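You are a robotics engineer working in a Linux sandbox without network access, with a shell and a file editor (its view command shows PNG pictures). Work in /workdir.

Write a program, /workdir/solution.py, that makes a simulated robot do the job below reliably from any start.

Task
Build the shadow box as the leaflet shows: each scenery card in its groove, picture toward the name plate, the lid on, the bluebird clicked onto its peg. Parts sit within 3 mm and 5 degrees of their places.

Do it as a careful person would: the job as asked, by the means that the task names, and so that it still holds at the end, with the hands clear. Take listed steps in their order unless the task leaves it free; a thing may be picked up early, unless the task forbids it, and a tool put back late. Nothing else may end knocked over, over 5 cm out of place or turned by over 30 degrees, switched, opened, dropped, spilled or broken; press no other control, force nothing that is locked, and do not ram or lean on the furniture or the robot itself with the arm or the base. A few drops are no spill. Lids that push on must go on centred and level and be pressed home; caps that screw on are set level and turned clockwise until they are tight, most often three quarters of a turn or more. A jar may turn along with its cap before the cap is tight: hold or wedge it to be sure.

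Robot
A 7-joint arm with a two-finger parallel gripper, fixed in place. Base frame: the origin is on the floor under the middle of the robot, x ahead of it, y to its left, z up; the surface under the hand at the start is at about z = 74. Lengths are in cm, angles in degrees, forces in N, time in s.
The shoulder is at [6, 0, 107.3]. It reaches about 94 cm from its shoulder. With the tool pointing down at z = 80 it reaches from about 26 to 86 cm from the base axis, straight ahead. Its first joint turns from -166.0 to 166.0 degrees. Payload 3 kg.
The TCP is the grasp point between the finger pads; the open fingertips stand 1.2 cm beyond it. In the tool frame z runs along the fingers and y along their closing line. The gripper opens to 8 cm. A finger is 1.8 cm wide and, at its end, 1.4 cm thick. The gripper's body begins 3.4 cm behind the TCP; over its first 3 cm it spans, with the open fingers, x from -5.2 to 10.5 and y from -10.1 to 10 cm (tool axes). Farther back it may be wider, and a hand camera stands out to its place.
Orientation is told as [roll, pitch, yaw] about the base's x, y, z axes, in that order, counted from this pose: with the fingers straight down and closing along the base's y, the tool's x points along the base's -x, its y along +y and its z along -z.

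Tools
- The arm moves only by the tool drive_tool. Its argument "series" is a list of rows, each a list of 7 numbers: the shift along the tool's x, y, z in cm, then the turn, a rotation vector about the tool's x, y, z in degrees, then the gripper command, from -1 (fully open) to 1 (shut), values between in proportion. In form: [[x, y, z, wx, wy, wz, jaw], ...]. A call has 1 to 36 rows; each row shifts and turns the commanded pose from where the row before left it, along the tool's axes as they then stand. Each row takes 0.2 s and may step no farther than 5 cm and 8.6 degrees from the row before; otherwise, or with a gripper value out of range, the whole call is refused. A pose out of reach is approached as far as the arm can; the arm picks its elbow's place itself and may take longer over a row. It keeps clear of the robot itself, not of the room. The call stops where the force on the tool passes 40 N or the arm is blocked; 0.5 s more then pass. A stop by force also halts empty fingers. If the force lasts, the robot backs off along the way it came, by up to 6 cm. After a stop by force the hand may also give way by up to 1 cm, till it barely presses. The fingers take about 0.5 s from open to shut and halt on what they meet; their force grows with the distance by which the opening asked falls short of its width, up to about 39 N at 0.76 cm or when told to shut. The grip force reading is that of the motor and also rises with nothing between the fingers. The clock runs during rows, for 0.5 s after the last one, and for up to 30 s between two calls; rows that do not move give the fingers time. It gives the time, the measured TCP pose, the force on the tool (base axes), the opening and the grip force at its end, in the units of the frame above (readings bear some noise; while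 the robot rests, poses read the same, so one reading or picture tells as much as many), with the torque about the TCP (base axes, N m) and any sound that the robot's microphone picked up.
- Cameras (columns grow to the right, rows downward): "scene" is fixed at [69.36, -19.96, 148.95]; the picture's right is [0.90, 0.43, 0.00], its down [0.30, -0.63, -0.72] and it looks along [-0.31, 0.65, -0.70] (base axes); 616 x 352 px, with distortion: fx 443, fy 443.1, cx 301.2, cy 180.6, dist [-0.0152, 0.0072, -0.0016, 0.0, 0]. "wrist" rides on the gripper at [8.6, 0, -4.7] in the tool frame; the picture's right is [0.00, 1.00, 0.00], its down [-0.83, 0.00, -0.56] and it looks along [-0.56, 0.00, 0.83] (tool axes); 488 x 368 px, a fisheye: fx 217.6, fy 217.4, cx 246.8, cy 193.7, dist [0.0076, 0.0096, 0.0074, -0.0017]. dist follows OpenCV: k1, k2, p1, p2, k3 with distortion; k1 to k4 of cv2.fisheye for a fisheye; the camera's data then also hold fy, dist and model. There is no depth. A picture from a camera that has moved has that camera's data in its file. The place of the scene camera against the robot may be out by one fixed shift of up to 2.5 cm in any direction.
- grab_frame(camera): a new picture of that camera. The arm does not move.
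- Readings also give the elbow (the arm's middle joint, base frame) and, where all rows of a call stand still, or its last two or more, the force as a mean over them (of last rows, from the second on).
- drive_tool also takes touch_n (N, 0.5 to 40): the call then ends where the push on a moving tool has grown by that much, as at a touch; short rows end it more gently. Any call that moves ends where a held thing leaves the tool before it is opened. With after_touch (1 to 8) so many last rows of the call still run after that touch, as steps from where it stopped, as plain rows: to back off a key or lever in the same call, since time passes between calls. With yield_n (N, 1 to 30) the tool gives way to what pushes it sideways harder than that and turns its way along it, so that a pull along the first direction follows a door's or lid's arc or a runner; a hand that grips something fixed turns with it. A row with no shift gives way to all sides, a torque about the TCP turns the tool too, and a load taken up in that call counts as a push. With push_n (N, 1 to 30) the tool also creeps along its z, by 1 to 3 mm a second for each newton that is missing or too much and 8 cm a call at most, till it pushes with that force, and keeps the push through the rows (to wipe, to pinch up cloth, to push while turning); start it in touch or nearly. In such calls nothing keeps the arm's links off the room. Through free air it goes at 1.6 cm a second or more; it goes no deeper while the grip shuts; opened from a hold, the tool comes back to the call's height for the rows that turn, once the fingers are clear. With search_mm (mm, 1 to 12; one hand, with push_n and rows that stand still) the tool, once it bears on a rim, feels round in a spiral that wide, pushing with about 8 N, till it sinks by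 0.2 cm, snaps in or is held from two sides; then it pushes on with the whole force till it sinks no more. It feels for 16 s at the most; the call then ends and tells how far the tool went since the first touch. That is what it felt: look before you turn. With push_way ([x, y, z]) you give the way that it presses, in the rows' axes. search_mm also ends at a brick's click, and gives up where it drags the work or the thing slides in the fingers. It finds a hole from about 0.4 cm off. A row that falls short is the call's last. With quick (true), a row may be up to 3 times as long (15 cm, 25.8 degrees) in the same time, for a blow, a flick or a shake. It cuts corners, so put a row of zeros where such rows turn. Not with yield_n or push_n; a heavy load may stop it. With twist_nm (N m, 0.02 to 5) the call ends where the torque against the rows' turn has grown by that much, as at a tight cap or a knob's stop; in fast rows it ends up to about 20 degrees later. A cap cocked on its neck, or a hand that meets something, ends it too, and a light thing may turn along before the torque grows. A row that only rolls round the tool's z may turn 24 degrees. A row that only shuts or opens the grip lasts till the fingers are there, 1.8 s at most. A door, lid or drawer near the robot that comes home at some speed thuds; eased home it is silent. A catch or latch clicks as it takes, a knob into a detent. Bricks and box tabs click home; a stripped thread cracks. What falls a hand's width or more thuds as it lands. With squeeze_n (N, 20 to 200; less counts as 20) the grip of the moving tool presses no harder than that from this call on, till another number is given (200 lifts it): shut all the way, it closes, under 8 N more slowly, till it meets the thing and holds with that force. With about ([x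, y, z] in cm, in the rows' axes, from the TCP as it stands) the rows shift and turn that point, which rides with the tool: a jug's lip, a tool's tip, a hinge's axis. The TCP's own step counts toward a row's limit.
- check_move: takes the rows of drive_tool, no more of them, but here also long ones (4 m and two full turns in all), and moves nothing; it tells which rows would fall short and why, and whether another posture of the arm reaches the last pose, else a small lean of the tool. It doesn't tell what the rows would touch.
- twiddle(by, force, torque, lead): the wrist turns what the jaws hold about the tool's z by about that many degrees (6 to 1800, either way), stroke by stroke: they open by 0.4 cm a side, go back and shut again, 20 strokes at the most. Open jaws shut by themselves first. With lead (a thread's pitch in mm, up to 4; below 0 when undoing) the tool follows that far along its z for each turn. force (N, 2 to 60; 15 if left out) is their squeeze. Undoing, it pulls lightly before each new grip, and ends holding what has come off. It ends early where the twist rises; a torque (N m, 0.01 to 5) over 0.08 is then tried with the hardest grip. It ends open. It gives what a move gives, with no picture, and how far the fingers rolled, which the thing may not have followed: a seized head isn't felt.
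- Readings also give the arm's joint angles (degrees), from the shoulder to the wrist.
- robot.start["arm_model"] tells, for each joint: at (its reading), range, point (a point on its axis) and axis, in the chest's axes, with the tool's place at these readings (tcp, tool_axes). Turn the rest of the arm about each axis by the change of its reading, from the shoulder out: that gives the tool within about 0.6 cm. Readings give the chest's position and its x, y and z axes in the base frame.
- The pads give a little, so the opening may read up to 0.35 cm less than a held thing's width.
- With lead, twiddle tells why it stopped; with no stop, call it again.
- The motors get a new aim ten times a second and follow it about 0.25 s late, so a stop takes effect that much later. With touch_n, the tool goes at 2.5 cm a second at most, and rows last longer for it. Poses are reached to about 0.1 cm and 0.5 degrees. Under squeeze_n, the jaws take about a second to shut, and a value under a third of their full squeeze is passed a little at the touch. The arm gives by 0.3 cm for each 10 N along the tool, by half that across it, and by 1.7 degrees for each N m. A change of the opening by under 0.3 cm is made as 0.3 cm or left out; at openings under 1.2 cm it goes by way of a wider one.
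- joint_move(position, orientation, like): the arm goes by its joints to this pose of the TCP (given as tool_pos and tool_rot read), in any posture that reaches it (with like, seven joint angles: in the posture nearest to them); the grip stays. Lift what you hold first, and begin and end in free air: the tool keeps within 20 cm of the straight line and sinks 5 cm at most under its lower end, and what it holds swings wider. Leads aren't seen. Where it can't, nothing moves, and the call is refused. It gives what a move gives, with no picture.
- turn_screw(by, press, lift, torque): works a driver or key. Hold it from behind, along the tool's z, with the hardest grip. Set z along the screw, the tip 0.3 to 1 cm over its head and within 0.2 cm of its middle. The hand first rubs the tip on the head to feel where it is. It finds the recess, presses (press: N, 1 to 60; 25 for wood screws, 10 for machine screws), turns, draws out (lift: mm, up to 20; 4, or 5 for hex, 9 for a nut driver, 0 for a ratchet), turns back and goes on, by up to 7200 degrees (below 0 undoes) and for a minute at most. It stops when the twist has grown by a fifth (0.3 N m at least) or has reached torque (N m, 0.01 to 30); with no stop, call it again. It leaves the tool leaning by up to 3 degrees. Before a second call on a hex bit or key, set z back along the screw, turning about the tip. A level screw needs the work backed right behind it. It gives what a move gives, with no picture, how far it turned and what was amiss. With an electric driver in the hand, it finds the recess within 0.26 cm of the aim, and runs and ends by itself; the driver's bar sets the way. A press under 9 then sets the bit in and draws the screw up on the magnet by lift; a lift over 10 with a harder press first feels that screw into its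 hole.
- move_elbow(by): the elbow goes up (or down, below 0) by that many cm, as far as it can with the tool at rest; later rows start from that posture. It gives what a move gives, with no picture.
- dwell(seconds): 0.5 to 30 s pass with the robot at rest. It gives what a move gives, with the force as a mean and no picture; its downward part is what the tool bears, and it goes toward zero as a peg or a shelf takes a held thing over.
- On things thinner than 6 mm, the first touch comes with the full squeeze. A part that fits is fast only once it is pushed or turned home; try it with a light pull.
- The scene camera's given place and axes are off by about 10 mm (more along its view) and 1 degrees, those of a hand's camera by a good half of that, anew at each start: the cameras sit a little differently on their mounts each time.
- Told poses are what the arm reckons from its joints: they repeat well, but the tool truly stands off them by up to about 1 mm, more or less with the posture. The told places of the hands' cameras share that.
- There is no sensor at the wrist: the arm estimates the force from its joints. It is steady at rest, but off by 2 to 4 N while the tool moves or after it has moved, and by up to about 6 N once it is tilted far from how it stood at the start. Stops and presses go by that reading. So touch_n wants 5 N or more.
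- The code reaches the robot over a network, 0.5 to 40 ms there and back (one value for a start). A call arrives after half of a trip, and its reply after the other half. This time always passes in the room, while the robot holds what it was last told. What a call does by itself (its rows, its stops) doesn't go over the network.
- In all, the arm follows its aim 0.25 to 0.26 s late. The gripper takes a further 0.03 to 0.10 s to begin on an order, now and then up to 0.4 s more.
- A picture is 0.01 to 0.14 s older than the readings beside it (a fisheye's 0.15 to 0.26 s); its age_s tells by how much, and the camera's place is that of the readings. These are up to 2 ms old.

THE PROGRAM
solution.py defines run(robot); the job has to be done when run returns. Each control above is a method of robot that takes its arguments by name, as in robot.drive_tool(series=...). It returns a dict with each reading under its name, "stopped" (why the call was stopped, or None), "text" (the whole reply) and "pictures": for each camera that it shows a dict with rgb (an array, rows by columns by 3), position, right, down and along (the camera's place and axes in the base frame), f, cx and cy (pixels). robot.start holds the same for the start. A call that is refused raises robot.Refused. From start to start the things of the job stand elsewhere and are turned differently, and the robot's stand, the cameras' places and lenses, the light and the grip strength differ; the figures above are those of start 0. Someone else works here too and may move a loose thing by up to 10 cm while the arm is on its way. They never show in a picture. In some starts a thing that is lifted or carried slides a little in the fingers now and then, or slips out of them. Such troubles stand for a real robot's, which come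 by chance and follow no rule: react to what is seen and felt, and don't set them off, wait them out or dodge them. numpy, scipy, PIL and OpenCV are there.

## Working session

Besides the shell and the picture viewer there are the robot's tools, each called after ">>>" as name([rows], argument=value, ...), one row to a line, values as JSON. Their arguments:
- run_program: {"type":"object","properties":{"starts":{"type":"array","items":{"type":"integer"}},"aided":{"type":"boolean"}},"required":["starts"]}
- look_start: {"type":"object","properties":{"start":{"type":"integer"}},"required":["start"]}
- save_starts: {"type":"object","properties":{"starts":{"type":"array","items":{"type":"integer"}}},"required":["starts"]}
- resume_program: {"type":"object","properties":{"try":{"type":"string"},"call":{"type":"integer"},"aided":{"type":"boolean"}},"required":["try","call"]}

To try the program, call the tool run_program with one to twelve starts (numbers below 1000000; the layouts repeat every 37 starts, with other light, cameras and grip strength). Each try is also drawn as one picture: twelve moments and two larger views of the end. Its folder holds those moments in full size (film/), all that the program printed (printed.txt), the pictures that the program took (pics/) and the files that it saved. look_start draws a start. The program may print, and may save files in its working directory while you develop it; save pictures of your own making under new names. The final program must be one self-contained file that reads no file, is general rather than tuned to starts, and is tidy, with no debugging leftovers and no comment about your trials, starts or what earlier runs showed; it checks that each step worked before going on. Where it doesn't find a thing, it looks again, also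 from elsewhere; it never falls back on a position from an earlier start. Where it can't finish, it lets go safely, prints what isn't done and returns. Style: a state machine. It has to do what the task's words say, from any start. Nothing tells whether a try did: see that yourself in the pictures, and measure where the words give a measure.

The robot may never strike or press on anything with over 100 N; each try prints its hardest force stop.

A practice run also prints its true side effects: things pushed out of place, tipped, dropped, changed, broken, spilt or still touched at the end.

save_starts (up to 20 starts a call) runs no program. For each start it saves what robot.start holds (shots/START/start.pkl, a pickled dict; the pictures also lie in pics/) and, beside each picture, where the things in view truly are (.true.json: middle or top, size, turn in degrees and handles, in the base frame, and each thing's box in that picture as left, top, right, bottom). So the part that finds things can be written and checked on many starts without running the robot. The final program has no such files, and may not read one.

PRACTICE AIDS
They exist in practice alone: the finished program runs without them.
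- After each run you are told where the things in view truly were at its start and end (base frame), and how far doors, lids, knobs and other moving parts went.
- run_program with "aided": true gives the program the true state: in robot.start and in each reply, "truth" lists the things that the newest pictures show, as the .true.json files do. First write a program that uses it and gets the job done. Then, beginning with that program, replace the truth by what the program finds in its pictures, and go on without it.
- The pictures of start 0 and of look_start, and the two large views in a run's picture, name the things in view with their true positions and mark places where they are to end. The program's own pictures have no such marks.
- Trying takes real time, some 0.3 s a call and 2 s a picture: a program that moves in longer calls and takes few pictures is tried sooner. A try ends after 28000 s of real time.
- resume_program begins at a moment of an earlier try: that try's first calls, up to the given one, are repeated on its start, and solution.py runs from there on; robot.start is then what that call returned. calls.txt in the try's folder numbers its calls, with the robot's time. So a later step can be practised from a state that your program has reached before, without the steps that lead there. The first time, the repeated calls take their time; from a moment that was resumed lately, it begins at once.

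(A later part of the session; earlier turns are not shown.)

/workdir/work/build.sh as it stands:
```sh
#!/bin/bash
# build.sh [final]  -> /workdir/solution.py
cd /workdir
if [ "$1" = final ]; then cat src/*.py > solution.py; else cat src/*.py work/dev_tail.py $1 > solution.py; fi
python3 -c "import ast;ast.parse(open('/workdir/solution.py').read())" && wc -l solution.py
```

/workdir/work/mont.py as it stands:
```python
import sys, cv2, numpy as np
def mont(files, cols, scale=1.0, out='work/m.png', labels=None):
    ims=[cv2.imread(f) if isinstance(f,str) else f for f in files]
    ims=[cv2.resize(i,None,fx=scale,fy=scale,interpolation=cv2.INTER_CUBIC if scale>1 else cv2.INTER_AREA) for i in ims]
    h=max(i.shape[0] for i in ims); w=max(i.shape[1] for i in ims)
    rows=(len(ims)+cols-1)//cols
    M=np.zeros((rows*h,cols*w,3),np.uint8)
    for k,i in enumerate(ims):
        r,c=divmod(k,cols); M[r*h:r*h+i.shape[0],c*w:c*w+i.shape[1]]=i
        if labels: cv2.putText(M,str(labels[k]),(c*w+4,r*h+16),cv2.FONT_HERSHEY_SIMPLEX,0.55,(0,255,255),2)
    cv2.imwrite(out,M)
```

```bash
cd /workdir; cat src/70_bench.py; cat work/dev_tail.py work/resume.py
```

```text
# ---------------------------------------------------------------- finding the things


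def colours_at(views, points, screens=()):
    """The colours of those of the points that the views show."""
    seen = [view.sample(view.pixels(points[view.shows(points, screens)])) for view in views]
    return np.vstack([np.zeros((0, 3)), *seen])


def bird_paint(rgb):
    """Masks of what looks like the bird's blue and like its orange."""
    red, blue, _ = np.moveaxis(tint(rgb), -1, 0)
    return (blue - red > 0.55) & (blue > 0.2), (red > 0.45) & (blue < -0.3) & (rgb[..., 0] > 110)


def face_costs(card, names, views, screens=()):
    """How unlike each of the named cards this one looks: as it is taken to stand, and turned round."""
    costs = np.zeros((2, len(names)))
    for face, side in enumerate((-1, 1)):
        band = apply(card, grid(np.arange(-5.5, 5.6, 0.5), side * 0.12, (9.0, 9.25, 9.5)))
        ways = [apply(inverse(card), view.eye) - (0, 0, CARD_HEIGHT) for view in views]
        facing = [view for view, way in zip(views, ways) if side * way[1] > 0.25 * norm(way)]
        colours = colours_at(facing, band, screens)
        if len(colours) > 10:
            seen = np.median(colours, axis=0)
            costs[face] += [unlikeness(seen, CARD_COLOURS[colour]) for colour in names]
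            costs[1 - face] += unlikeness(seen, CARD_BACK)
    return costs


def plate_forward(frame, views):
    """Of the frame's two possible ways round, the one with the name plate where wood and brass show."""
    def plate_likeness(place):
        points = apply(place, grid(np.arange(-5.5, 5.6, 0.5), (-9.9, -9.5, -9.1), 1.25))
        colours = colours_at(views, points, [(FRAME_BULK[:1], place)])
        likeness = unlikeness(colours, MAT) - np.minimum(unlikeness(colours, BRASS), unlikeness(colours, WALNUT))
        return np.sum(likeness) / (len(colours) + 10)

    return max((frame, frame @ turn(z=180)), key=plate_likeness)


class Bench:
    """What is known of the things on the table, and the ways of looking for them."""

    def __init__(self, robot, arm):
        self.robot, self.arm = robot, arm
        self.gains, self.mount = np.ones(3), np.eye(4)
        self.board = self.frame = self.lid = self.bird = None
        self.waiting = {}  # colour: pose on the board, of the cards that are in their stands
        self.fallen = {}  # colour: last known pose, of the cards that are loose
        self.placed = []  # the parts that are built in
        self.load, self.held = [], np.eye(4)  # the solids in the hand, and their pose in the tool's axes

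    # ---- getting about

    def obstacles(self, *but):
        cards = {**{colour: self.board @ place for colour, place in self.waiting.items()}, **self.fallen}
        things = {colour: ([card_solid(colour)], place) for colour, place in cards.items()}
        things.update(stands=(STAND_BULK, self.board), frame=(FRAME_SHELL + self.slotted(), self.frame),
                      lid=(LID_BULK, self.lid), bird=(BIRD_BULK, self.bird))
        return [thing for name, thing in things.items() if name not in but and thing[1] is not None]

    def slotted(self):
        """The cards that are in the frame, in its axes."""
        return [card_solid(colour, y, FRAME_FLOOR) for colour, y in zip(CARDS, GROOVES) if colour in self.placed]

    def room(self, solids, place, *but):
        """The least gap between these solids and the known things."""
        return min(gap(solids, place, *thing) for thing in [*self.obstacles(*but), (KEEP_OUT, self.board)])

    def route(self, start, target):
        tops = [apply(place, corners_of(solids))[:, 2].max() for solids, place in self.obstacles()]
        hull = np.vstack([corners_of(whole_hand(8)), (0, 0, 3), *(apply(self.held, s.corners) for s in self.load)])
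        return self.arm.route(start, target, max(self.board[2, 3] + FRAME_HEIGHT, *tops) + 2.5, hull)

    def go(self, target):
        """Takes the hand and its load to the target, over everything."""
        route = self.route(self.arm.tool, target)
        if self.trespasses(route):
            raise Setback("the way leads too far from the board")
        self.arm.follow(route)

    def trespasses(self, route):
        return any(gap(whole_hand(8), T, KEEP_OUT, self.board) < -1 for T in route[len(route) // 3:])

    def can_go(self, *targets):
        starts = [self.arm.tool, *targets]
        route = [T for start, target in zip(starts, targets) for T in self.route(start, target)]
        return not self.trespasses(route) and self.arm.manages(route)

    def mat_spots(self, margin):
        """Places on the mat that are this far inside its edges."""
        x, y = BOARD_LENGTH / 2 - margin, BOARD_WIDTH / 2 - margin
        return [self.board @ pose(point) for point in grid(np.linspace(-x, x, 19), np.linspace(-y, y, 5), 0)]

    # ---- pictures

    def look(self):
        view = View(self.robot.grab_frame(camera="wrist")["pictures"]["wrist"], self.gains)
        self.arm.steady(view.told)
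        view.mount, tool = self.mount, self.arm.tool
        view.screens = [(finger_solids(self.arm.width, 0.3) + palm_solids(0.3), tool), (self.load, tool @ self.held)]
        return view

    def look_from(self, target):
        self.go(target)
        return self.look()

    def overview(self, spin):
        spots = list(apply(self.board, [(x, 0, 0) for x in (-26, 0, 26)]))
        if norm(spots[0] - self.arm.tool[:3, 3]) > norm(spots[2] - self.arm.tool[:3, 3]):
            spots.reverse()
        return [self.look_from(self.arm.gaze(spot, 38, spin)) for spot in spots]

    def sweep(self):
        """Pictures of the table to either side of the hand, and one from the fixed camera."""
        views = [View(self.robot.grab_frame(camera="scene")["pictures"]["scene"], self.gains)]
        first = pose(self.robot.start["tool_pos"]) @ shift(z=6)
        for sideways in (-30, 30):
            views.append(self.look_from(first @ pose(axes=self.arm.axes_at(first[:3, 3], 0, (sideways, -20, 0)))))
        return views

    def balance(self, views):
        """Sets the colour gains so that the mat looks as it should."""
        colours = colours_at(views, apply(self.board, grid(np.arange(-40, 41), np.arange(-14, 15), 0)))
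        blue = tint(colours) @ (-1, 1, 0)
        gains = MAT / np.median(colours[blue > np.median(blue)], axis=0)
        self.gains = self.gains * gains
        for view in views:
            view.rgb *= np.float32(gains)

    # ---- the board and the cards

    def find_board(self, views):
        rough = search_board(views)
        best = best_of(fit(BOARD, rough @ turn(z=flip), views, (2, 2, 0.01, 0.01, 0.01, 3), (10, 7, 5, 3, 2))
                       for flip in (0, 180))
        best = fit(BOARD, best.pose, views, (2, 2, 0.05, 0.05, 0.05, 3), (14, 10, 7, 5, 3, 2), (), MOUNT_LEEWAY)
        if best.score < 0.3:
            raise Setback("the board is not in sight")
        self.board, self.mount = upright(best.pose), views[0].mount

    def track_board(self, views):
        seen = fit(BOARD, self.board, views, (1, 1, 0.1, 0.1, 0.1, 2), (8, 5, 3, 2, 2), self.obstacles("stands"))
        self.board = upright(seen.pose)

    def sort_cards(self, colours, stands):
        """Tells which of these cards is in which of these stands."""
        cards = [self.board @ stand for stand in stands]
        middle = np.mean([card[:3, 3] for card in cards], axis=0) + (0, 0, CARD_HEIGHT)
        views = [self.look_from(self.arm.gaze(middle, 30, 0, 0, 25))]
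        screens = [([card_solid(CARDS[0])], card) for card in cards]
        costs = [face_costs(card, colours, views, screens).min(0) for card in cards]
        self.waiting = {colours[k]: stands[row] for row, k in zip(*linear_sum_assignment(costs))}

    def views_of(self, point, distance, spin):
        """Pictures of the point from above and from either side, each from as near as there is room."""
        views = []
        for sideways, outward in ((0, 0), (25, 10), (-25, 10)):
            tools = (self.arm.gaze(point, distance + more, spin, sideways, outward) for more in (0, 5, 10))
            tool = next((T for T in tools if self.room(whole_hand(8), T) > 2 and self.can_go(T)), None)
            views += [] if tool is None else [self.look_from(tool)]
        if len(views) < 2:
            raise Setback("there is no room to look")
        return views

    def search_card(self, colour, spin):
        """Looks for a loose card round where it was last, and then all over the board."""
        screens = self.obstacles(*self.fallen, "stands", "lid", "bird")

        def sighting(views, spots):
            starts = [T for spot in spots for T in search_card(colour, views, self.board, spot, screens)]
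            return fit_loose_card(colour, [self.fallen[colour], *starts], views, screens)

        def close_sighting(card):
            middle = apply(card, CARD_MIDDLE)
            return sighting(self.views_of(middle, 27, spin), [middle])

        seen = sighting(self.overview(spin), apply(self.board, grid((-28, 0, 28), 0, 0))) if spin else None
        seen = close_sighting(seen.pose if seen and seen.score > 0.35 else self.fallen[colour])
        if seen.score > 0.35 and norm(difference(self.fallen[colour], seen.pose)[:3]) > 8:
            seen = close_sighting(seen.pose)
        if seen.score < 0.55:
            raise Setback("the card is not in sight")
        above = gap([card_solid(colour)], seen.pose, GROUND, self.board)
        self.fallen[colour] = shift(z=-above * (abs(above) < 0.25)) @ seen.pose

    # ---- the frame

    def groove(self, colour):
        return self.frame @ shift(0, GROOVES[CARDS.index(colour)], FRAME_FLOOR)

    def fit_frame(self, start, views, leeway=(1, 1, 0.5, 0.5, 0.5, 4)):
        """The grooves repeat, so fits that start a groove further on compete with the plain one."""
        FRAME.cover = ROUGH_FRAME.cover = self.slotted()
        screens = self.obstacles("frame", "stands", "lid", "bird")
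        best = best_of(fit(ROUGH_FRAME, start @ shift(y=y), views, leeway, (6, 4, 2), screens) for y in (0, -2.4, 2.4))
        return fit(FRAME, best.pose, views, leeway, (3, 2, 2), screens)

    def search_frame(self, views):
        starts = search_outline(FRAME, FRAME_HEIGHT, views, self.board @ shift(x=18), 26, 20, 6)
        best = best_of(self.fit_frame(start, views) for start in starts)
        if best.score < 0.35:
            raise Setback("the frame is not in sight")
        self.frame = upright(plate_forward(best.pose, views))

    def calibrate(self):
        """Looks at the frame from several sides to learn how the camera sits on the hand."""
        views = []
        for angles in ((0, 0, 0), (45, 20, 0), (45, -20, 0), (-45, 0, 20), (-135, -20, 0), (-135, 20, 0)):
            views.append(self.look_from(self.arm.gaze(apply(self.frame, (0, 0, 7)), 24, *angles)))
            single = self.fit_frame(self.frame, views[-1:])
            if single.score < 0.5 or norm(difference(self.frame, single.pose)[:3]) > 2.5:
                raise Setback("the frame is not where it was")
            joint = fit(FRAME, self.frame if len(views) > 1 else single.pose, views, (1, 1, 0.5, 0.3, 0.3, 3),
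                        (10, 6, 4, 2, 2), self.obstacles("frame", "stands", "lid", "bird"), MOUNT_LEEWAY)
            self.frame, self.mount = joint.pose, views[0].mount
        if joint.score < 0.65:
            raise Setback("the views of the frame do not agree")
        self.frame = upright(plate_forward(self.frame, views))

    def track_frame(self, view):
        """Brings the frame's pose up to date from a close view."""
        seen = self.fit_frame(self.frame, [view], (1, 1, 0.1, 0.03, 0.03, 4))
        if seen.score < 0.55 or norm(difference(self.frame, seen.pose)[:3]) > 1.0:
            raise Setback("the frame is not where it was")
        self.frame = upright(seen.pose)

    # ---- the lid

    def search_lid(self, views, heights):
        """Looks for the lid at these heights above the board."""
        screens = self.obstacles("lid", "bird", "stands", "frame")
        best = best_of(fit(LID, start, views, (1, 1, 0.5, 3, 3, 4), (6, 4, 3, 2), screens + self.screens_at(height))
                       for height in heights
                       for start in search_outline(LID, LID_TOP, views, self.board @ shift(z=height), 55, 22, 4,
                                                   screens + self.screens_at(height)))
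        if best.score < 0.45:
            raise Setback("the lid is not in sight")
        self.lid = best.pose

    def screens_at(self, height):
        return [(FRAME_BULK, self.frame)] if height < FRAME_HEIGHT / 2 else []

    def track_lid(self, view):
        screens = self.screens_at(self.lid[2, 3] - self.board[2, 3])
        if "bird" in self.placed:
            screens = [(BIRD_BULK, self.bird)]
        seen = fit(LID, self.lid, [view], (1, 1, 0.5, 3, 3, 4), (8, 5, 3, 2, 2), screens)
        if seen.score < 0.55:
            raise Setback("the lid is not where it was")
        self.lid = seen.pose

    def frame_under_lid(self):
        """The pose of the frame that goes with the lid's, turned as little as may be from what it was."""
        frame = upright(self.lid) @ shift(z=-LID_SEAT)
        return max((frame, frame @ turn(z=180)), key=lambda T: T[:3, 0] @ self.frame[:3, 0])

    # ---- the bird

    def bird_spots(self, views):
        """Places on the table where blue and orange paint lie side by side, the likeliest first."""
        plan = Plan(self.board @ shift(x=20, z=1), 34, 22, 0.25)
        total, weight = 0, 1e-6
        for view in views:
            rgb, seen = plan.picture(view, self.obstacles("bird", "stands", "lid"))
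            seen = cv2.erode(np.uint8(seen), np.ones((7, 7))).astype(bool)
            blue, orange = (cv2.GaussianBlur(np.float32(seen & mask), None, 5) for mask in bird_paint(rgb))
            trust = seen / np.sum((plan.points - view.eye) ** 2, -1)
            total, weight = total + trust * blue * np.sqrt(orange + 0.002), weight + trust
        return [spot[:3, 3] for spot in peaks((total / weight)[None], plan, np.zeros(1), 3, 6.0)]

    def fit_bird(self, spot, views):
        """The pose of the bird near this spot, lying on either side or standing."""
        screens = self.obstacles("bird", "stands")
        normal, moment = np.zeros((3, 3)), np.zeros(3)
        for view in views:
            pixels = grid(np.arange(view.rgb.shape[1]), np.arange(view.rgb.shape[0]), 0)[:, :2]
            points = view.on_level(pixels[np.logical_or(*bird_paint(view.rgb)).ravel()], spot[2] + 0.7)
            points = points[np.linalg.norm(points - spot, axis=1) < 5]
            points = points[view.shows(points, screens)]
            if len(points) < 100:
                return Sighting(pose(spot), 0.0, 0)
            ray = unit(points.mean(0) - view.eye)
            across = np.eye(3) - np.outer(ray, ray)
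            normal, moment = normal + across, moment + across @ view.eye
        middle = np.linalg.solve(normal + 0.01 * np.eye(3), moment + 0.01 * spot)
        starts = [flat(*middle, yaw) @ turn(x=tilt) @ shift(z=-2.4) for yaw in range(0, 360, 20) for tilt in (99, -99, 0)]
        leeway = (0.5, 0.5, 0.5, 12, 12, 12)
        rough = sorted((fit(ROUGH_BIRD, start, views, leeway, (8, 5, 3), screens) for start in starts),
                       key=lambda s: -s.score)
        return best_of(fit(BIRD, s.pose, views, leeway, (5, 3, 2, 2), screens) for s in rough[:4])

    def look_at_bird(self, spot):
        """Two close views from as far apart as the things round it allow."""
        tools = [self.arm.gaze(spot, 22, spin, sideways, outward)
                 for spin in (0, -45, -90, 45, -135) for sideways in (-15, 0, 15) for outward in (0, 15)]
        ring, back = spot + grid((-2.5, 2.5), (-2.5, 2.5), 0), inverse(self.frame)
        tools = [T for T in tools if self.arm.reaches(T) and self.room(whole_hand(8), T, "bird") > 2
                 and not hidden(FRAME_BULK[:1], apply(back @ T, CAMERA_PLACE), apply(back, ring)).any()]
        if not tools:
            return Sighting(pose(spot), 0.0, 0)
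        pair = max(((a, b) for a in tools for b in tools), key=lambda pair: (
            min(norm(apply(pair[0], CAMERA_PLACE) - apply(pair[1], CAMERA_PLACE)), 14)
            - abs(self.arm.roll(pair[0]) - self.arm.roll(pair[1])) / 45
            - abs(self.arm.roll(pair[0]) - self.arm.roll(self.arm.tool)) / 90))
        return self.fit_bird(spot, [self.look_from(T) for T in pair])

    def search_bird(self, spots):
        for spot in spots:
            seen = self.look_at_bird(spot)
            if seen.score > 0.55:
                self.bird = seen.pose
                return
        raise Setback("the bird is not in sight")


# ======================= development only
import pickle, sys, time, traceback, base64
np.set_printoptions(suppress=True, linewidth=200, precision=2)
LOG = dict(calls=[], views=[], fits=[], states=[])
VERBOSE = 2
RESUME = None
def _where(depth=2):
    f = sys._getframe(depth); out = []
    while f and len(out) < 3:
        n = f.f_code.co_name
        if n not in ('drive', 'follow', '<genexpr>', '<listcomp>', 'call', 'best_of', 'look', 'look_from', 'run', 'go', 'move') and not n.startswith('_'): out.append(n)
        if n == 'run': break
        f = f.f_back
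    return '<'.join(out)
class Rec:
    def __init__(s, r):
        s._r = r; s.start = r.start; s.Refused = r.Refused; s.n = 0
    def __getattr__(s, name):
        fn = getattr(s._r, name)
        def call(**k):
            out = fn(**k); s.n += 1
            LOG['calls'].append((name, k, dict(out), _where()))
            if name == 'grab_frame': pass
            elif name == 'check_move':
                print(f'#{s.n} check_move', _where(), out['text'][:200])
            else:
                o = {a: b for a, b in k.items() if a != 'series'}
                print(f"#{s.n} {out['time_s']:.0f}s {_where()} {len(k.get('series', []))}r {o or ''} p{out['tool_pos']} r{out['tool_rot']} F{out['contact_force']} w{out['width']} q7 {out['joint angles'][6]}", (out['stopped'] or '')[:90], 'HEARD ' + str(out['heard']) if 'heard' in out else '')
            return out
        return call
_look0 = Bench.look
def _look(self, *a, **k):
    v = _look0(self, *a, **k); v.index = len(LOG['views'])
    LOG['views'].append(dict(call=len(LOG['calls']) - 1, where=_where(), mount=v.mount, gains=self.gains, tool=self.arm.tool, width=self.arm.width, board=self.board, frame=self.frame, lid=self.lid, bird=self.bird, waiting=dict(self.waiting), placed=list(self.placed), held=self.held if self.load else None))
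    return v
Bench.look = _look
_fit0 = fit
def fit(shape, start, views, *a, **k):
    s = _fit0(shape, start, views, *a, **k)
    name = next((n for n, v in globals().items() if v is shape), None) or next((c for c, v in CARD_SHAPES.items() if v is shape), None) or 'held'
    idx = [getattr(v, 'index', -1) for v in views]
    if not name.startswith('ROUGH'):
        LOG['fits'].append(dict(name=name, start=start, pose=s.pose, score=s.score, count=s.count, views=idx, mount=views[0].mount, where=_where()))
        print(f'  fit {name} v{idx} {_where()} at {s.pose[:3, 3]} yaw {yaw_of(s.pose):.2f} lean {lean_of(s.pose):.2f} moved {difference(start, s.pose)} score {s.score:.2f} n {s.count}')
    return s
_fhc0 = fit_held_card
def fit_held_card(view, card, colour):
    s = _fhc0(view, card, colour); print('   HELD', difference(card, s.pose), round(s.score, 2)); return s
def _wrap(name):
    f = getattr(Job, name)
    def _state(self):
        b = self.bench
        snap = dict(job={k: v for k, v in vars(self).items() if k not in ('robot', 'arm', 'bench', 'survey')}, arm={k: v for k, v in vars(self.arm).items() if k not in ('robot', 'reading')},
                    bench={k: v for k, v in vars(b).items() if k not in ('robot', 'arm', 'load')}, load=None if not b.load else self.part)
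        LOG['states'].append((name, self.robot.n, pickle.dumps(snap)))
        print(f"== [{len(LOG['states']) - 1}] {name} {self.part} @{self.robot.n}")
        try: return f(self)
        except Setback as e:
            print('!! SETBACK', name, self.part, e); LOG.setdefault('setbacks', []).append((name, self.part, str(e)[:70])); raise
    setattr(Job, name, _state)
for _n in [n for n in vars(Job) if n.split('_')[-1] in ('card', 'lid', 'bird') and not n.startswith('choose') or n in ('survey', 'recover', 'give_up')]: _wrap(_n)
def run(robot):
    import io
    rec = Rec(robot); t0 = time.process_time(); real = sys.stdout; sys.stdout = buf = io.StringIO()
    try:
        if RESUME:
            name, n, blob = RESUME; snap = pickle.loads(base64.b64decode(blob)); rec.n = n
            job = Job.__new__(Job); arm = Arm.__new__(Arm); bench = Bench.__new__(Bench)
            vars(job).update(snap['job'], robot=rec, arm=arm, bench=bench); vars(arm).update(snap['arm'], robot=rec, reading=robot.start); vars(bench).update(snap['bench'], robot=rec, arm=arm)
            L = snap['load']; bench.load = [] if not L else [card_solid(L)] if L in CARDS else LID.solids if L == 'lid' else BIRD.solids
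            first = [getattr(job, name)]; survey = job.survey
            job.survey = lambda: first.pop()() if first else survey()
        else:
            job = Job(rec)
        job.run()
    except Exception:
        traceback.print_exc(file=sys.stdout)
    sys.stdout = real; open('trace.txt', 'w').write(buf.getvalue()); print(buf.getvalue().strip().split('\n')[-1][:300])
    print('SETBACKS', LOG.get('setbacks', []), 'heard', [(c[3], c[2]['heard']) for c in LOG['calls'] if 'heard' in c[2]])
    print('cpu %.0f s, calls %d, views %d' % (time.process_time() - t0, rec.n, len(LOG['views'])))
    LOG['start'] = {k: v for k, v in robot.start.items()}
    for c in LOG['calls']:
        for p in (c[2].get('pictures') or {}).values(): p['rgb'] = cv2.imencode('.png', np.asarray(p['rgb']))[1]
    pickle.dump(LOG, open('log.pkl', 'wb'))
import sys,pickle,base64,subprocess,glob
d=sorted(glob.glob(f'/workdir/runs/{sys.argv[1]}*'))[0]; name,n,blob=pickle.load(open(d+'/log.pkl','rb'))['states'][int(sys.argv[2])]
if len(sys.argv)>3: name=sys.argv[3]
open('/tmp/res.py','w').write('RESUME=%r\n'%((name,n,base64.b64encode(blob)),))
subprocess.run(["/workdir/work/build.sh","/tmp/res.py "+" ".join(sys.argv[4:])]); print('try',d.split('/')[-1],'call',n,name)
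```

```bash
cd /workdir; cat work/x_pinch.py; cat work/lib.py | head -80; cat work/t30.py; grep -h "fit BIRD.*peg_bird" runs/014*/trace.txt | cut -c1-220
```

```text
def _test(self):
    arm,bench=self.arm,self.bench; c='yellow'; arm.note(self.robot.start); arm.jaw=0.6
    bench.waiting.pop(c,None); spot=np.array([0,72,75.9])
    views=[bench.look_from(arm.gaze(spot,26,*a)) for a in ((-45,0,0),(0,25,10),(0,-25,10))]
    screens=bench.obstacles('stands','lid','bird')
    seen=best_of(fit(WHOLE_CARD_SHAPES[c],T,views,(1,1,1,8,8,8),(6,4,3,2,2),screens) for T in search_card(c,views,bench.board,spot,screens)[:3])
    card=seen.pose
    for LEAN,extra in ((0,0),(0,0.2),(-20,0.1)):
        up=np.sign(card[2,1]); side=1
        x=unit(card[:3,0]*(1,1,0)); card=pose(card[:3,3],np.c_[x,up*UP,np.cross(x,up*UP)])
        down=-up*np.array([0,1,0])*np.cos(np.radians(LEAN))-UP*np.sin(np.radians(LEAN))
        y=np.array([-1,0,0.])
        axes=np.c_[np.cross(y,down),y,down]
        tips=apply(pose(axes=axes),grid((-0.9,0.9) if LEAN else 0,0,1.2)); tip=tips[np.argmin(tips[:,1]*up)]
        grip=pose(np.array([side*6,-up*0.1,5.2])-tip,axes)
        tool=card@grip; print(arm.roll(tool),arm.stretch(tool),[round(gap(whole_hand(1.6),tool,*t),2) for t in bench.obstacles()],lowest(PALM+WRIST,tool),lowest(finger_solids(2),tool))
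        arm.jaw=1-1.5/4
        bench.look_from(shift(z=4)@tool)
        arm.move(shift(z=1.0)@tool,step=1)
        print('touch',arm.feel(arm.slid(shift(z=-0.6)@tool),force=6,step=0.15), difference(tool,arm.tool))
        arm.drive(arm.rows_through([shift(z=-extra)@arm.tool])+arm.still(3)); bench.look()
        arm.jaw=1.0; arm.drive(arm.still(7),squeeze_n=20)
        held=inverse(arm.tool)@card
        arm.rise(5); v=bench.look(); 
        s=fit(WHOLE_CARD_SHAPES[c],arm.tool@held,[v],(0.5,0.5,0.5,8,8,8),(10,7,5,3,2,2))
        if arm.width>0.3:
            arm.drive(arm.still(7),squeeze_n=200); v=bench.look(); 
            s=fit(WHOLE_CARD_SHAPES[c],arm.tool@held,[v],(0.5,0.5,0.5,8,8,8),(10,7,5,3,2,2))
            arm.move(shift(z=-4.7)@arm.tool,step=1); arm.grip(1.6); arm.rise(8)
        card=fit(WHOLE_CARD_SHAPES[c],card,[bench.look()],(0.5,0.5,0.5,8,8,8),(10,7,5,3,2,2)).pose
    return None
Job.test=_test
import sys,pickle,json,glob,time
sys.path.insert(0,'/workdir/work')
for _f in sorted(glob.glob('/workdir/src/*.py')): exec(compile(open(_f).read(),_f,'exec'))
from mont import mont
np.set_printoptions(suppress=True,linewidth=200,precision=2)
def draw(v,items,scale=2,crop=None,gamma=0.75):
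    im=(255*np.clip(v.rgb[:,:,::-1]/255,0,1)**gamma).astype(np.uint8); im=cv2.resize(im,None,fx=scale,fy=scale,interpolation=cv2.INTER_CUBIC)
    for sh,T in items:
        P=apply(T,sh.spots[sh.visible(apply(inverse(T),v.eye))]); P=P[v.shows(P)]
        for u in v.pixels(P): cv2.circle(im,tuple(np.round(((u+0.5)*scale-0.5)*8).astype(int)),6,(0,0,255),-1,cv2.LINE_AA,3)
    if crop: im=im[crop[1]*scale:crop[3]*scale,crop[0]*scale:crop[2]*scale]
    return im
def start_truth(i):
    T={}
    for c in ('scene','wrist'):
        for t in json.load(open(f'/workdir/shots/{i%37}/pics/000_{c}.true.json'))['things']: T[t['name']]=t
    bl=T['blue scenery card']; T['B']=flat(*bl['centre'][:2],74.9,bl['yaw'])@shift(34.5,-10.5)
    return T
class Run:
    def __init__(s,name):
        d=sorted(glob.glob(f'/workdir/runs/{name}*'))[0]; s.dir=d; s.L=pickle.load(open(d+'/log.pkl','rb')); s.V=s.L['views']; s.F=s.L['fits']; s.C=s.L['calls']
    def pic(s,i):
        p=dict(list(s.C[s.V[i]['call']][2]['pictures'].values())[0]); p['rgb']=cv2.imdecode(p['rgb'],1); return p
    def view(s,i,last=False):
        m=s.V[i]; e=s.V[-1] if last else m; v=View(s.pic(i),e['gains']); v.mount=e['mount']; v.screens=[(finger_solids(m['width'],0.3)+palm_solids(0.3),m['tool'])] if v.fisheye else []; v.index=i; v.tool=m['tool']; return v
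    def truth(s,i):
        T={}
        for c in [(0,0,s.L['start'])]+s.C[:s.V[i]['call']+1]:
            for t in c[2].get('truth') or []: T[t['name']]=t
        return T
    def sheet(s,idx,cols=4,scale=0.8,out='/workdir/work/a.png',crop=None):
        mont([draw(s.view(i,True),[],1,crop) for i in idx],cols,scale,out,[f"{i} {s.V[i]['where'].split('<')[0]}" for i in idx])
def tool_of(r): return pose(r['tool_pos'],Rotation.from_euler('xyz',r['tool_rot'],degrees=True).as_matrix()@DOWN)
def cmd_errors(r,first=0,last=999):
    aim=tool_of(r.L['start'])
    for n,(name,k,out,w) in enumerate(r.C):
        if name!='drive_tool': continue
        a0=aim
        for row in k['series']: aim=aim@nudge(np.array(row[:6]))
        T=tool_of(out)
        if out['stopped']: aim=T
        if first<=n<=last: print(n+1,w[:22].ljust(22),'move',difference(a0,aim).round(2),'err',difference(aim,T).round(2),np.array(out['joint angles']))
from lib import *
ims=[];labs=[]
for name,c,idx in (('014_start9','yellow',(37,42,47,57)),('014_start5','yellow',(37,42,47,57)),('013_start13','blue',(19,35,14,25)),('013_start12','blue',(38,23,33,28))):
    r=Run(name); V=[r.view(i) for i in idx]; m=r.V[idx[0]]
    t=r.truth(len(r.V)-1)[c+' scenery card']; board=m['board']
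    screens=[(FRAME_BULK,m['frame'])]+[([card_solid(k)],board@p) for k,p in m['waiting'].items() if k!=c]
    t0=time.time(); out=search_card(c,V,board,np.array(t['centre'])+(5,-6,0),screens); print(name,t,time.time()-t0)
    S=[]
    for T in out:
        s=fit(WHOLE_CARD_SHAPES[c],T,V,(1,1,1,8,8,8),(6,4,3,2,2),screens); S.append(s)
        print('   ',apply(T,(0,0,5)),T[:3,1],T[:3,2],'->',apply(s.pose,(0,0,5)),s.pose[:3,1],s.pose[:3,2],round(s.score,2),s.count)
    b=best_of(S)
    for v in V[:2]: ims.append(draw(v,[(WHOLE_CARD_SHAPES[c],b.pose)],1)); labs.append(name)
mont(ims,4,0.95,'a.png',labs)
  fit BIRD v[60] peg_bird at [43.29 49.96 91.5 ] yaw 54.83 lean 0.66 moved [-0.13  0.01  0.05  0.09  0.77 -0.01] score 0.55 n 90
  fit BIRD v[60] peg_bird at [47.05 39.18 91.57] yaw -40.14 lean 0.67 moved [ 0.   -0.    0.05  0.34  0.46 -0.19] score 0.67 n 124
  fit BIRD v[64] peg_bird at [34.99 49.14 91.54] yaw -45.16 lean 0.73 moved [-0.03 -0.01  0.05  0.44  0.37 -0.55] score 0.58 n 104
  fit BIRD v[63] peg_bird at [44.04 42.54 91.54] yaw -45.33 lean 0.71 moved [ 0.1   0.02  0.09  0.54  0.54 -0.34] score 0.58 n 89
  fit BIRD v[60] peg_bird at [35.12 51.3  91.46] yaw -47.68 lean 1.21 moved [ 0.09  0.04 -0.01  0.69  0.68 -0.55] score 0.59 n 104
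```

```bash
cd /workdir/work; python3 t30.py 2>&1 | cut -c1-200; for d in ../runs/014*; do echo $d; grep -A14 "== .* peg_bird" $d/trace.txt | grep -E "feel|press|HEARD" | cut -c1-200; done
```

```text
014_start9 {'name': 'yellow scenery card', 'centre': [0.2, 72.0, 75.9], 'size': [13.0, 0.2, 10.0], 'yaw': -43.0, 'tilt': 90, 'foot_top_z': [74.9, 76.8]} 1.6082448959350586
    [ 0.11 72.   75.87] [-0.07  0.15 -0.99] [0.69 0.72 0.06] -> [-0.   71.95 75.9 ] [-0.1   0.09 -0.99] [ 0.69  0.73 -0.  ] 0.94 1481
    [ 0.12 72.08 75.93] [ 0.06 -0.07  1.  ] [0.66 0.75 0.01] -> [-0.33 73.2  76.26] [-0.13 -0.2   0.97] [0.63 0.74 0.23] 0.24 1540
    [ 0.04 72.11 75.87] [-0.03  0.04 -1.  ] [0.67 0.74 0.01] -> [-0.   71.95 75.9 ] [-0.1   0.09 -0.99] [ 0.69  0.73 -0.  ] 0.94 1481
    [ 0.12 72.06 76.1 ] [-0.01 -0.02  1.  ] [0.66 0.75 0.02] -> [-0.03 72.32 76.42] [-0.2   0.22  0.96] [ 0.54  0.84 -0.08] 0.19 1573
    [-0.01 72.11 75.56] [-0.16  0.08 -0.98] [ 0.67  0.74 -0.04] -> [-0.   71.95 75.9 ] [-0.1   0.09 -0.99] [ 0.69  0.73 -0.  ] 0.94 1481
    [ 0.09 72.01 75.87] [-0.03  0.09 -1.  ] [0.66 0.75 0.05] -> [-0.   71.95 75.9 ] [-0.1   0.09 -0.99] [ 0.69  0.73 -0.  ] 0.94 1481
014_start5 {'name': 'yellow scenery card', 'centre': [28.1, 49.1, 75.9], 'size': [13.0, 0.2, 10.0], 'yaw': -45.0, 'tilt': 90, 'foot_top_z': [74.9, 76.8]} 1.4046087265014648
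    [28.21 49.26 75.92] [ 0.13 -0.06  0.99] [-0.7  -0.71  0.05] -> [28.2  49.24 75.79] [ 0.08 -0.09  0.99] [-0.7  -0.71 -0.01] 0.89 1562
    [28.25 49.15 75.81] [ 0.12 -0.05  0.99] [-0.7  -0.71  0.04] -> [28.2  49.24 75.79] [ 0.08 -0.09  0.99] [-0.7  -0.71 -0.01] 0.89 1562
    [28.24 49.24 75.9 ] [ 0.11 -0.06  0.99] [-0.72 -0.69  0.04] -> [28.2  49.24 75.79] [ 0.08 -0.09  0.99] [-0.7  -0.71 -0.01] 0.89 1562
    [28.3  49.08 75.83] [ 0.18 -0.08  0.98] [-0.71 -0.7   0.07] -> [28.2  49.24 75.79] [ 0.08 -0.09  0.99] [-0.7  -0.71 -0.01] 0.89 1562
    [28.24 49.19 76.16] [ 0.13 -0.11  0.99] [-0.72 -0.69  0.02] -> [28.2  49.24 75.79] [ 0.08 -0.09  0.99] [-0.7  -0.71 -0.01] 0.89 1562
    [28.18 49.19 75.78] [ 0.1  -0.08  0.99] [-0.72 -0.7   0.02] -> [28.2  49.24 75.79] [ 0.08 -0.09  0.99] [-0.7  -0.71 -0.01] 0.89 1562
013_start13 {'name': 'blue scenery card', 'centre': [58.8, 51.0, 78.5], 'size': [13.0, 0.2, 10.0], 'yaw': 33.0, 'tilt': 44, 'foot_top_z': [74.9, 82.2]} 1.8092901706695557
    [58.06 51.19 79.76] [ 0.49 -0.6   0.64] [ 0.3  -0.57 -0.77] -> [58.3  51.15 79.55] [ 0.46 -0.63  0.62] [ 0.32 -0.54 -0.78] 0.33 889
    [58.6  51.09 77.98] [ 0.48 -0.63  0.61] [ 0.29 -0.54 -0.79] -> [58.79 51.37 78.4 ] [ 0.41 -0.66  0.62] [ 0.37 -0.5  -0.78] 0.48 889
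    [58.56 51.03 77.96] [-0.47  0.64 -0.61] [ 0.31 -0.53 -0.79] -> [58.84 51.05 78.62] [-0.38  0.6  -0.7 ] [ 0.39 -0.58 -0.71] 0.92 791
    [58.65 51.13 77.83] [-0.47  0.67 -0.58] [ 0.3  -0.5  -0.81] -> [58.84 51.05 78.62] [-0.38  0.6  -0.7 ] [ 0.39 -0.58 -0.71] 0.92 791
    [57.43 53.45 81.03] [-0.59  0.78  0.19] [ 0.1   0.3  -0.95] -> [57.38 53.32 81.79] [-0.6   0.78  0.17] [ 0.16  0.33 -0.93] 0.33 851
    [57.48 53.49 80.75] [ 0.6  -0.78 -0.18] [ 0.17  0.34 -0.92] -> [57.14 53.39 81.65] [ 0.59 -0.77 -0.24] [ 0.09  0.36 -0.93] 0.33 753
013_start12 {'name': 'blue scenery card', 'centre': [60.8, 10.7, 75.0], 'size': [13.0, 0.2, 10.0], 'yaw': -79.0, 'tilt': 90, 'foot_top_z': [74.9, 75.1]} 1.7941806316375732
    [60.94 10.63 75.3 ] [0.02 0.   1.  ] [ 0.98  0.2  -0.02] -> [60.92 10.72 75.07] [-0.    0.01  1.  ] [0.98 0.2  0.  ] 0.99 699
    [60.93 10.69 75.24] [0.04 0.01 1.  ] [-0.98 -0.18  0.04] -> [60.92 10.72 75.07] [-0.    0.01  1.  ] [-0.98 -0.2  -0.  ] 0.99 699
    [60.96 10.63 75.33] [0.05 0.   1.  ] [-0.98 -0.21  0.04] -> [60.92 10.72 75.07] [-0.    0.01  1.  ] [-0.98 -0.2  -0.  ] 0.99 699
    [60.93 10.73 75.23] [0.06 0.02 1.  ] [ 0.98  0.2  -0.06] -> [60.92 10.72 75.07] [-0.    0.01  1.  ] [ 0.98  0.2  -0.  ] 0.99 699
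    [60.99 10.76 75.26] [0.08 0.02 1.  ] [ 0.98  0.19 -0.08] -> [60.92 10.72 75.07] [-0.    0.01  1.  ] [ 0.98  0.2  -0.  ] 0.99 699
    [60.95 10.64 75.33] [ 0.05 -0.01  1.  ] [-0.98 -0.19  0.04] -> [60.92 10.72 75.07] [-0.    0.01  1.  ] [-0.98 -0.2  -0.  ] 0.99 699
../runs/014_start0
../runs/014_start1
../runs/014_start12
../runs/014_start13
../runs/014_start2
#215 394s feel<peg_bird 14r {'touch_n': 8.0} p[43.37, 50.03, 91.84] r[0.0, -0.1, 54.8] F[-0.2, 0.6, 0.4] w1.39 q7 -9.7 stopped in row 14: the force on the tool changed by as much as was asked; the com
#216 395s feel<peg_bird 4r {'touch_n': 8.0} p[43.36, 50.02, 91.84] r[0.0, -0.1, 54.8] F[-0.4, -0.3, -0.2] w1.39 q7 -9.6 stopped in row 4: the force on the tool changed by as much as was asked; the com
#217 396s press<peg_bird 10r {'touch_n': 8} p[43.36, 50.01, 91.84] r[0.0, -0.2, 54.8] F[-0.6, 0.0, 0.0] w1.39 q7 -9.6 stopped in row 5: the force on the tool changed by as much as was asked; the comma
../runs/014_start3
#212 352s feel<peg_bird 15r {'touch_n': 8.0} p[47.07, 39.23, 92.73] r[0.0, -0.1, 140.0] F[-3.3, 0.0, 1.2] w1.37 q7 -93.7 stopped in row 11: the force on the tool changed by as much as was asked; the c
#213 354s feel<peg_bird 8r {'touch_n': 8.0} p[46.99, 39.22, 91.9] r[0.2, 0.0, 140.1] F[-2.1, -0.6, 4.4] w1.37 q7 -93.3 stopped in row 8: the force on the tool changed by as much as was asked; the comm
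#214 355s feel<peg_bird 4r {'touch_n': 8.0} p[46.99, 39.22, 91.89] r[0.2, 0.0, 140.1] F[-2.4, -1.5, 2.7] w1.37 q7 -93.2 stopped in row 4: the force on the tool changed by as much as was asked; the com
#215 356s press<peg_bird 10r {'touch_n': 8} p[46.99, 39.21, 91.89] r[0.1, 0.0, 140.1] F[-3.0, -0.2, 3.3] w1.37 q7 -93.3 stopped in row 5: the force on the tool changed by as much as was asked; the com
../runs/014_start4
#230 380s feel<peg_bird 15r {'touch_n': 8.0} p[35.08, 49.18, 92.02] r[-0.1, -0.2, 135.4] F[0.9, 0.8, 2.9] w1.38 q7 -66.8 stopped in row 15: the force on the tool changed by as much as was asked; the c
#231 382s feel<peg_bird 4r {'touch_n': 8.0} p[35.06, 49.15, 91.89] r[0.1, -0.1, 135.4] F[1.0, 0.3, 1.4] w1.38 q7 -66.8 stopped in row 4: the force on the tool changed by as much as was asked; the comm
#232 383s press<peg_bird 10r {'touch_n': 8} p[35.07, 49.16, 91.86] r[0.1, -0.1, 135.4] F[1.8, 1.0, 1.7] w1.38 q7 -66.7 stopped in row 5: the force on the tool changed by as much as was asked; the comm
../runs/014_start5
../runs/014_start6
../runs/014_start7
#212 350s feel<peg_bird 14r {'touch_n': 8.0} p[43.93, 42.65, 91.85] r[0.2, -0.3, 135.0] F[1.1, 0.7, 0.3] w1.36 q7 -79.5 stopped in row 14: the force on the tool changed by as much as was asked; the co
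#213 352s feel<peg_bird 4r {'touch_n': 8.0} p[43.92, 42.66, 91.81] r[0.2, -0.2, 135.0] F[0.7, 0.0, 1.6] w1.36 q7 -79.4 stopped in row 4: the force on the tool changed by as much as was asked; the comm
#214 353s press<peg_bird 10r {'touch_n': 8} p[43.92, 42.65, 91.81] r[0.2, -0.2, 135.0] F[0.8, 0.2, 1.6] w1.36 q7 -79.4 stopped in row 5: the force on the tool changed by as much as was asked; the comm
../runs/014_start8
#212 350s feel<peg_bird 14r {'touch_n': 8.0} p[34.96, 51.42, 92.66] r[-0.3, 0.1, 132.9] F[-2.6, -0.8, 0.3] w1.35 q7 -70.8 stopped in row 10: the force on the tool changed by as much as was asked; the 
#213 352s feel<peg_bird 8r {'touch_n': 8.0} p[35.02, 51.37, 91.96] r[-0.2, 0.2, 132.9] F[-2.9, 0.1, 0.6] w1.35 q7 -70.8 stopped in row 8: the force on the tool changed by as much as was asked; the com
#214 354s feel<peg_bird 4r {'touch_n': 8.0} p[34.98, 51.35, 91.89] r[0.0, 0.3, 132.8] F[-4.5, -1.1, -1.0] w1.35 q7 -70.7 stopped in row 4: the force on the tool changed by as much as was asked; the co
#215 355s press<peg_bird 10r {'touch_n': 8} p[35.0, 51.37, 91.85] r[0.4, 0.4, 132.8] F[-2.6, 0.7, 0.1] w1.35 q7 -70.6 stopped in row 6: the force on the tool changed by as much as was asked; the comma
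../runs/014_start9
```

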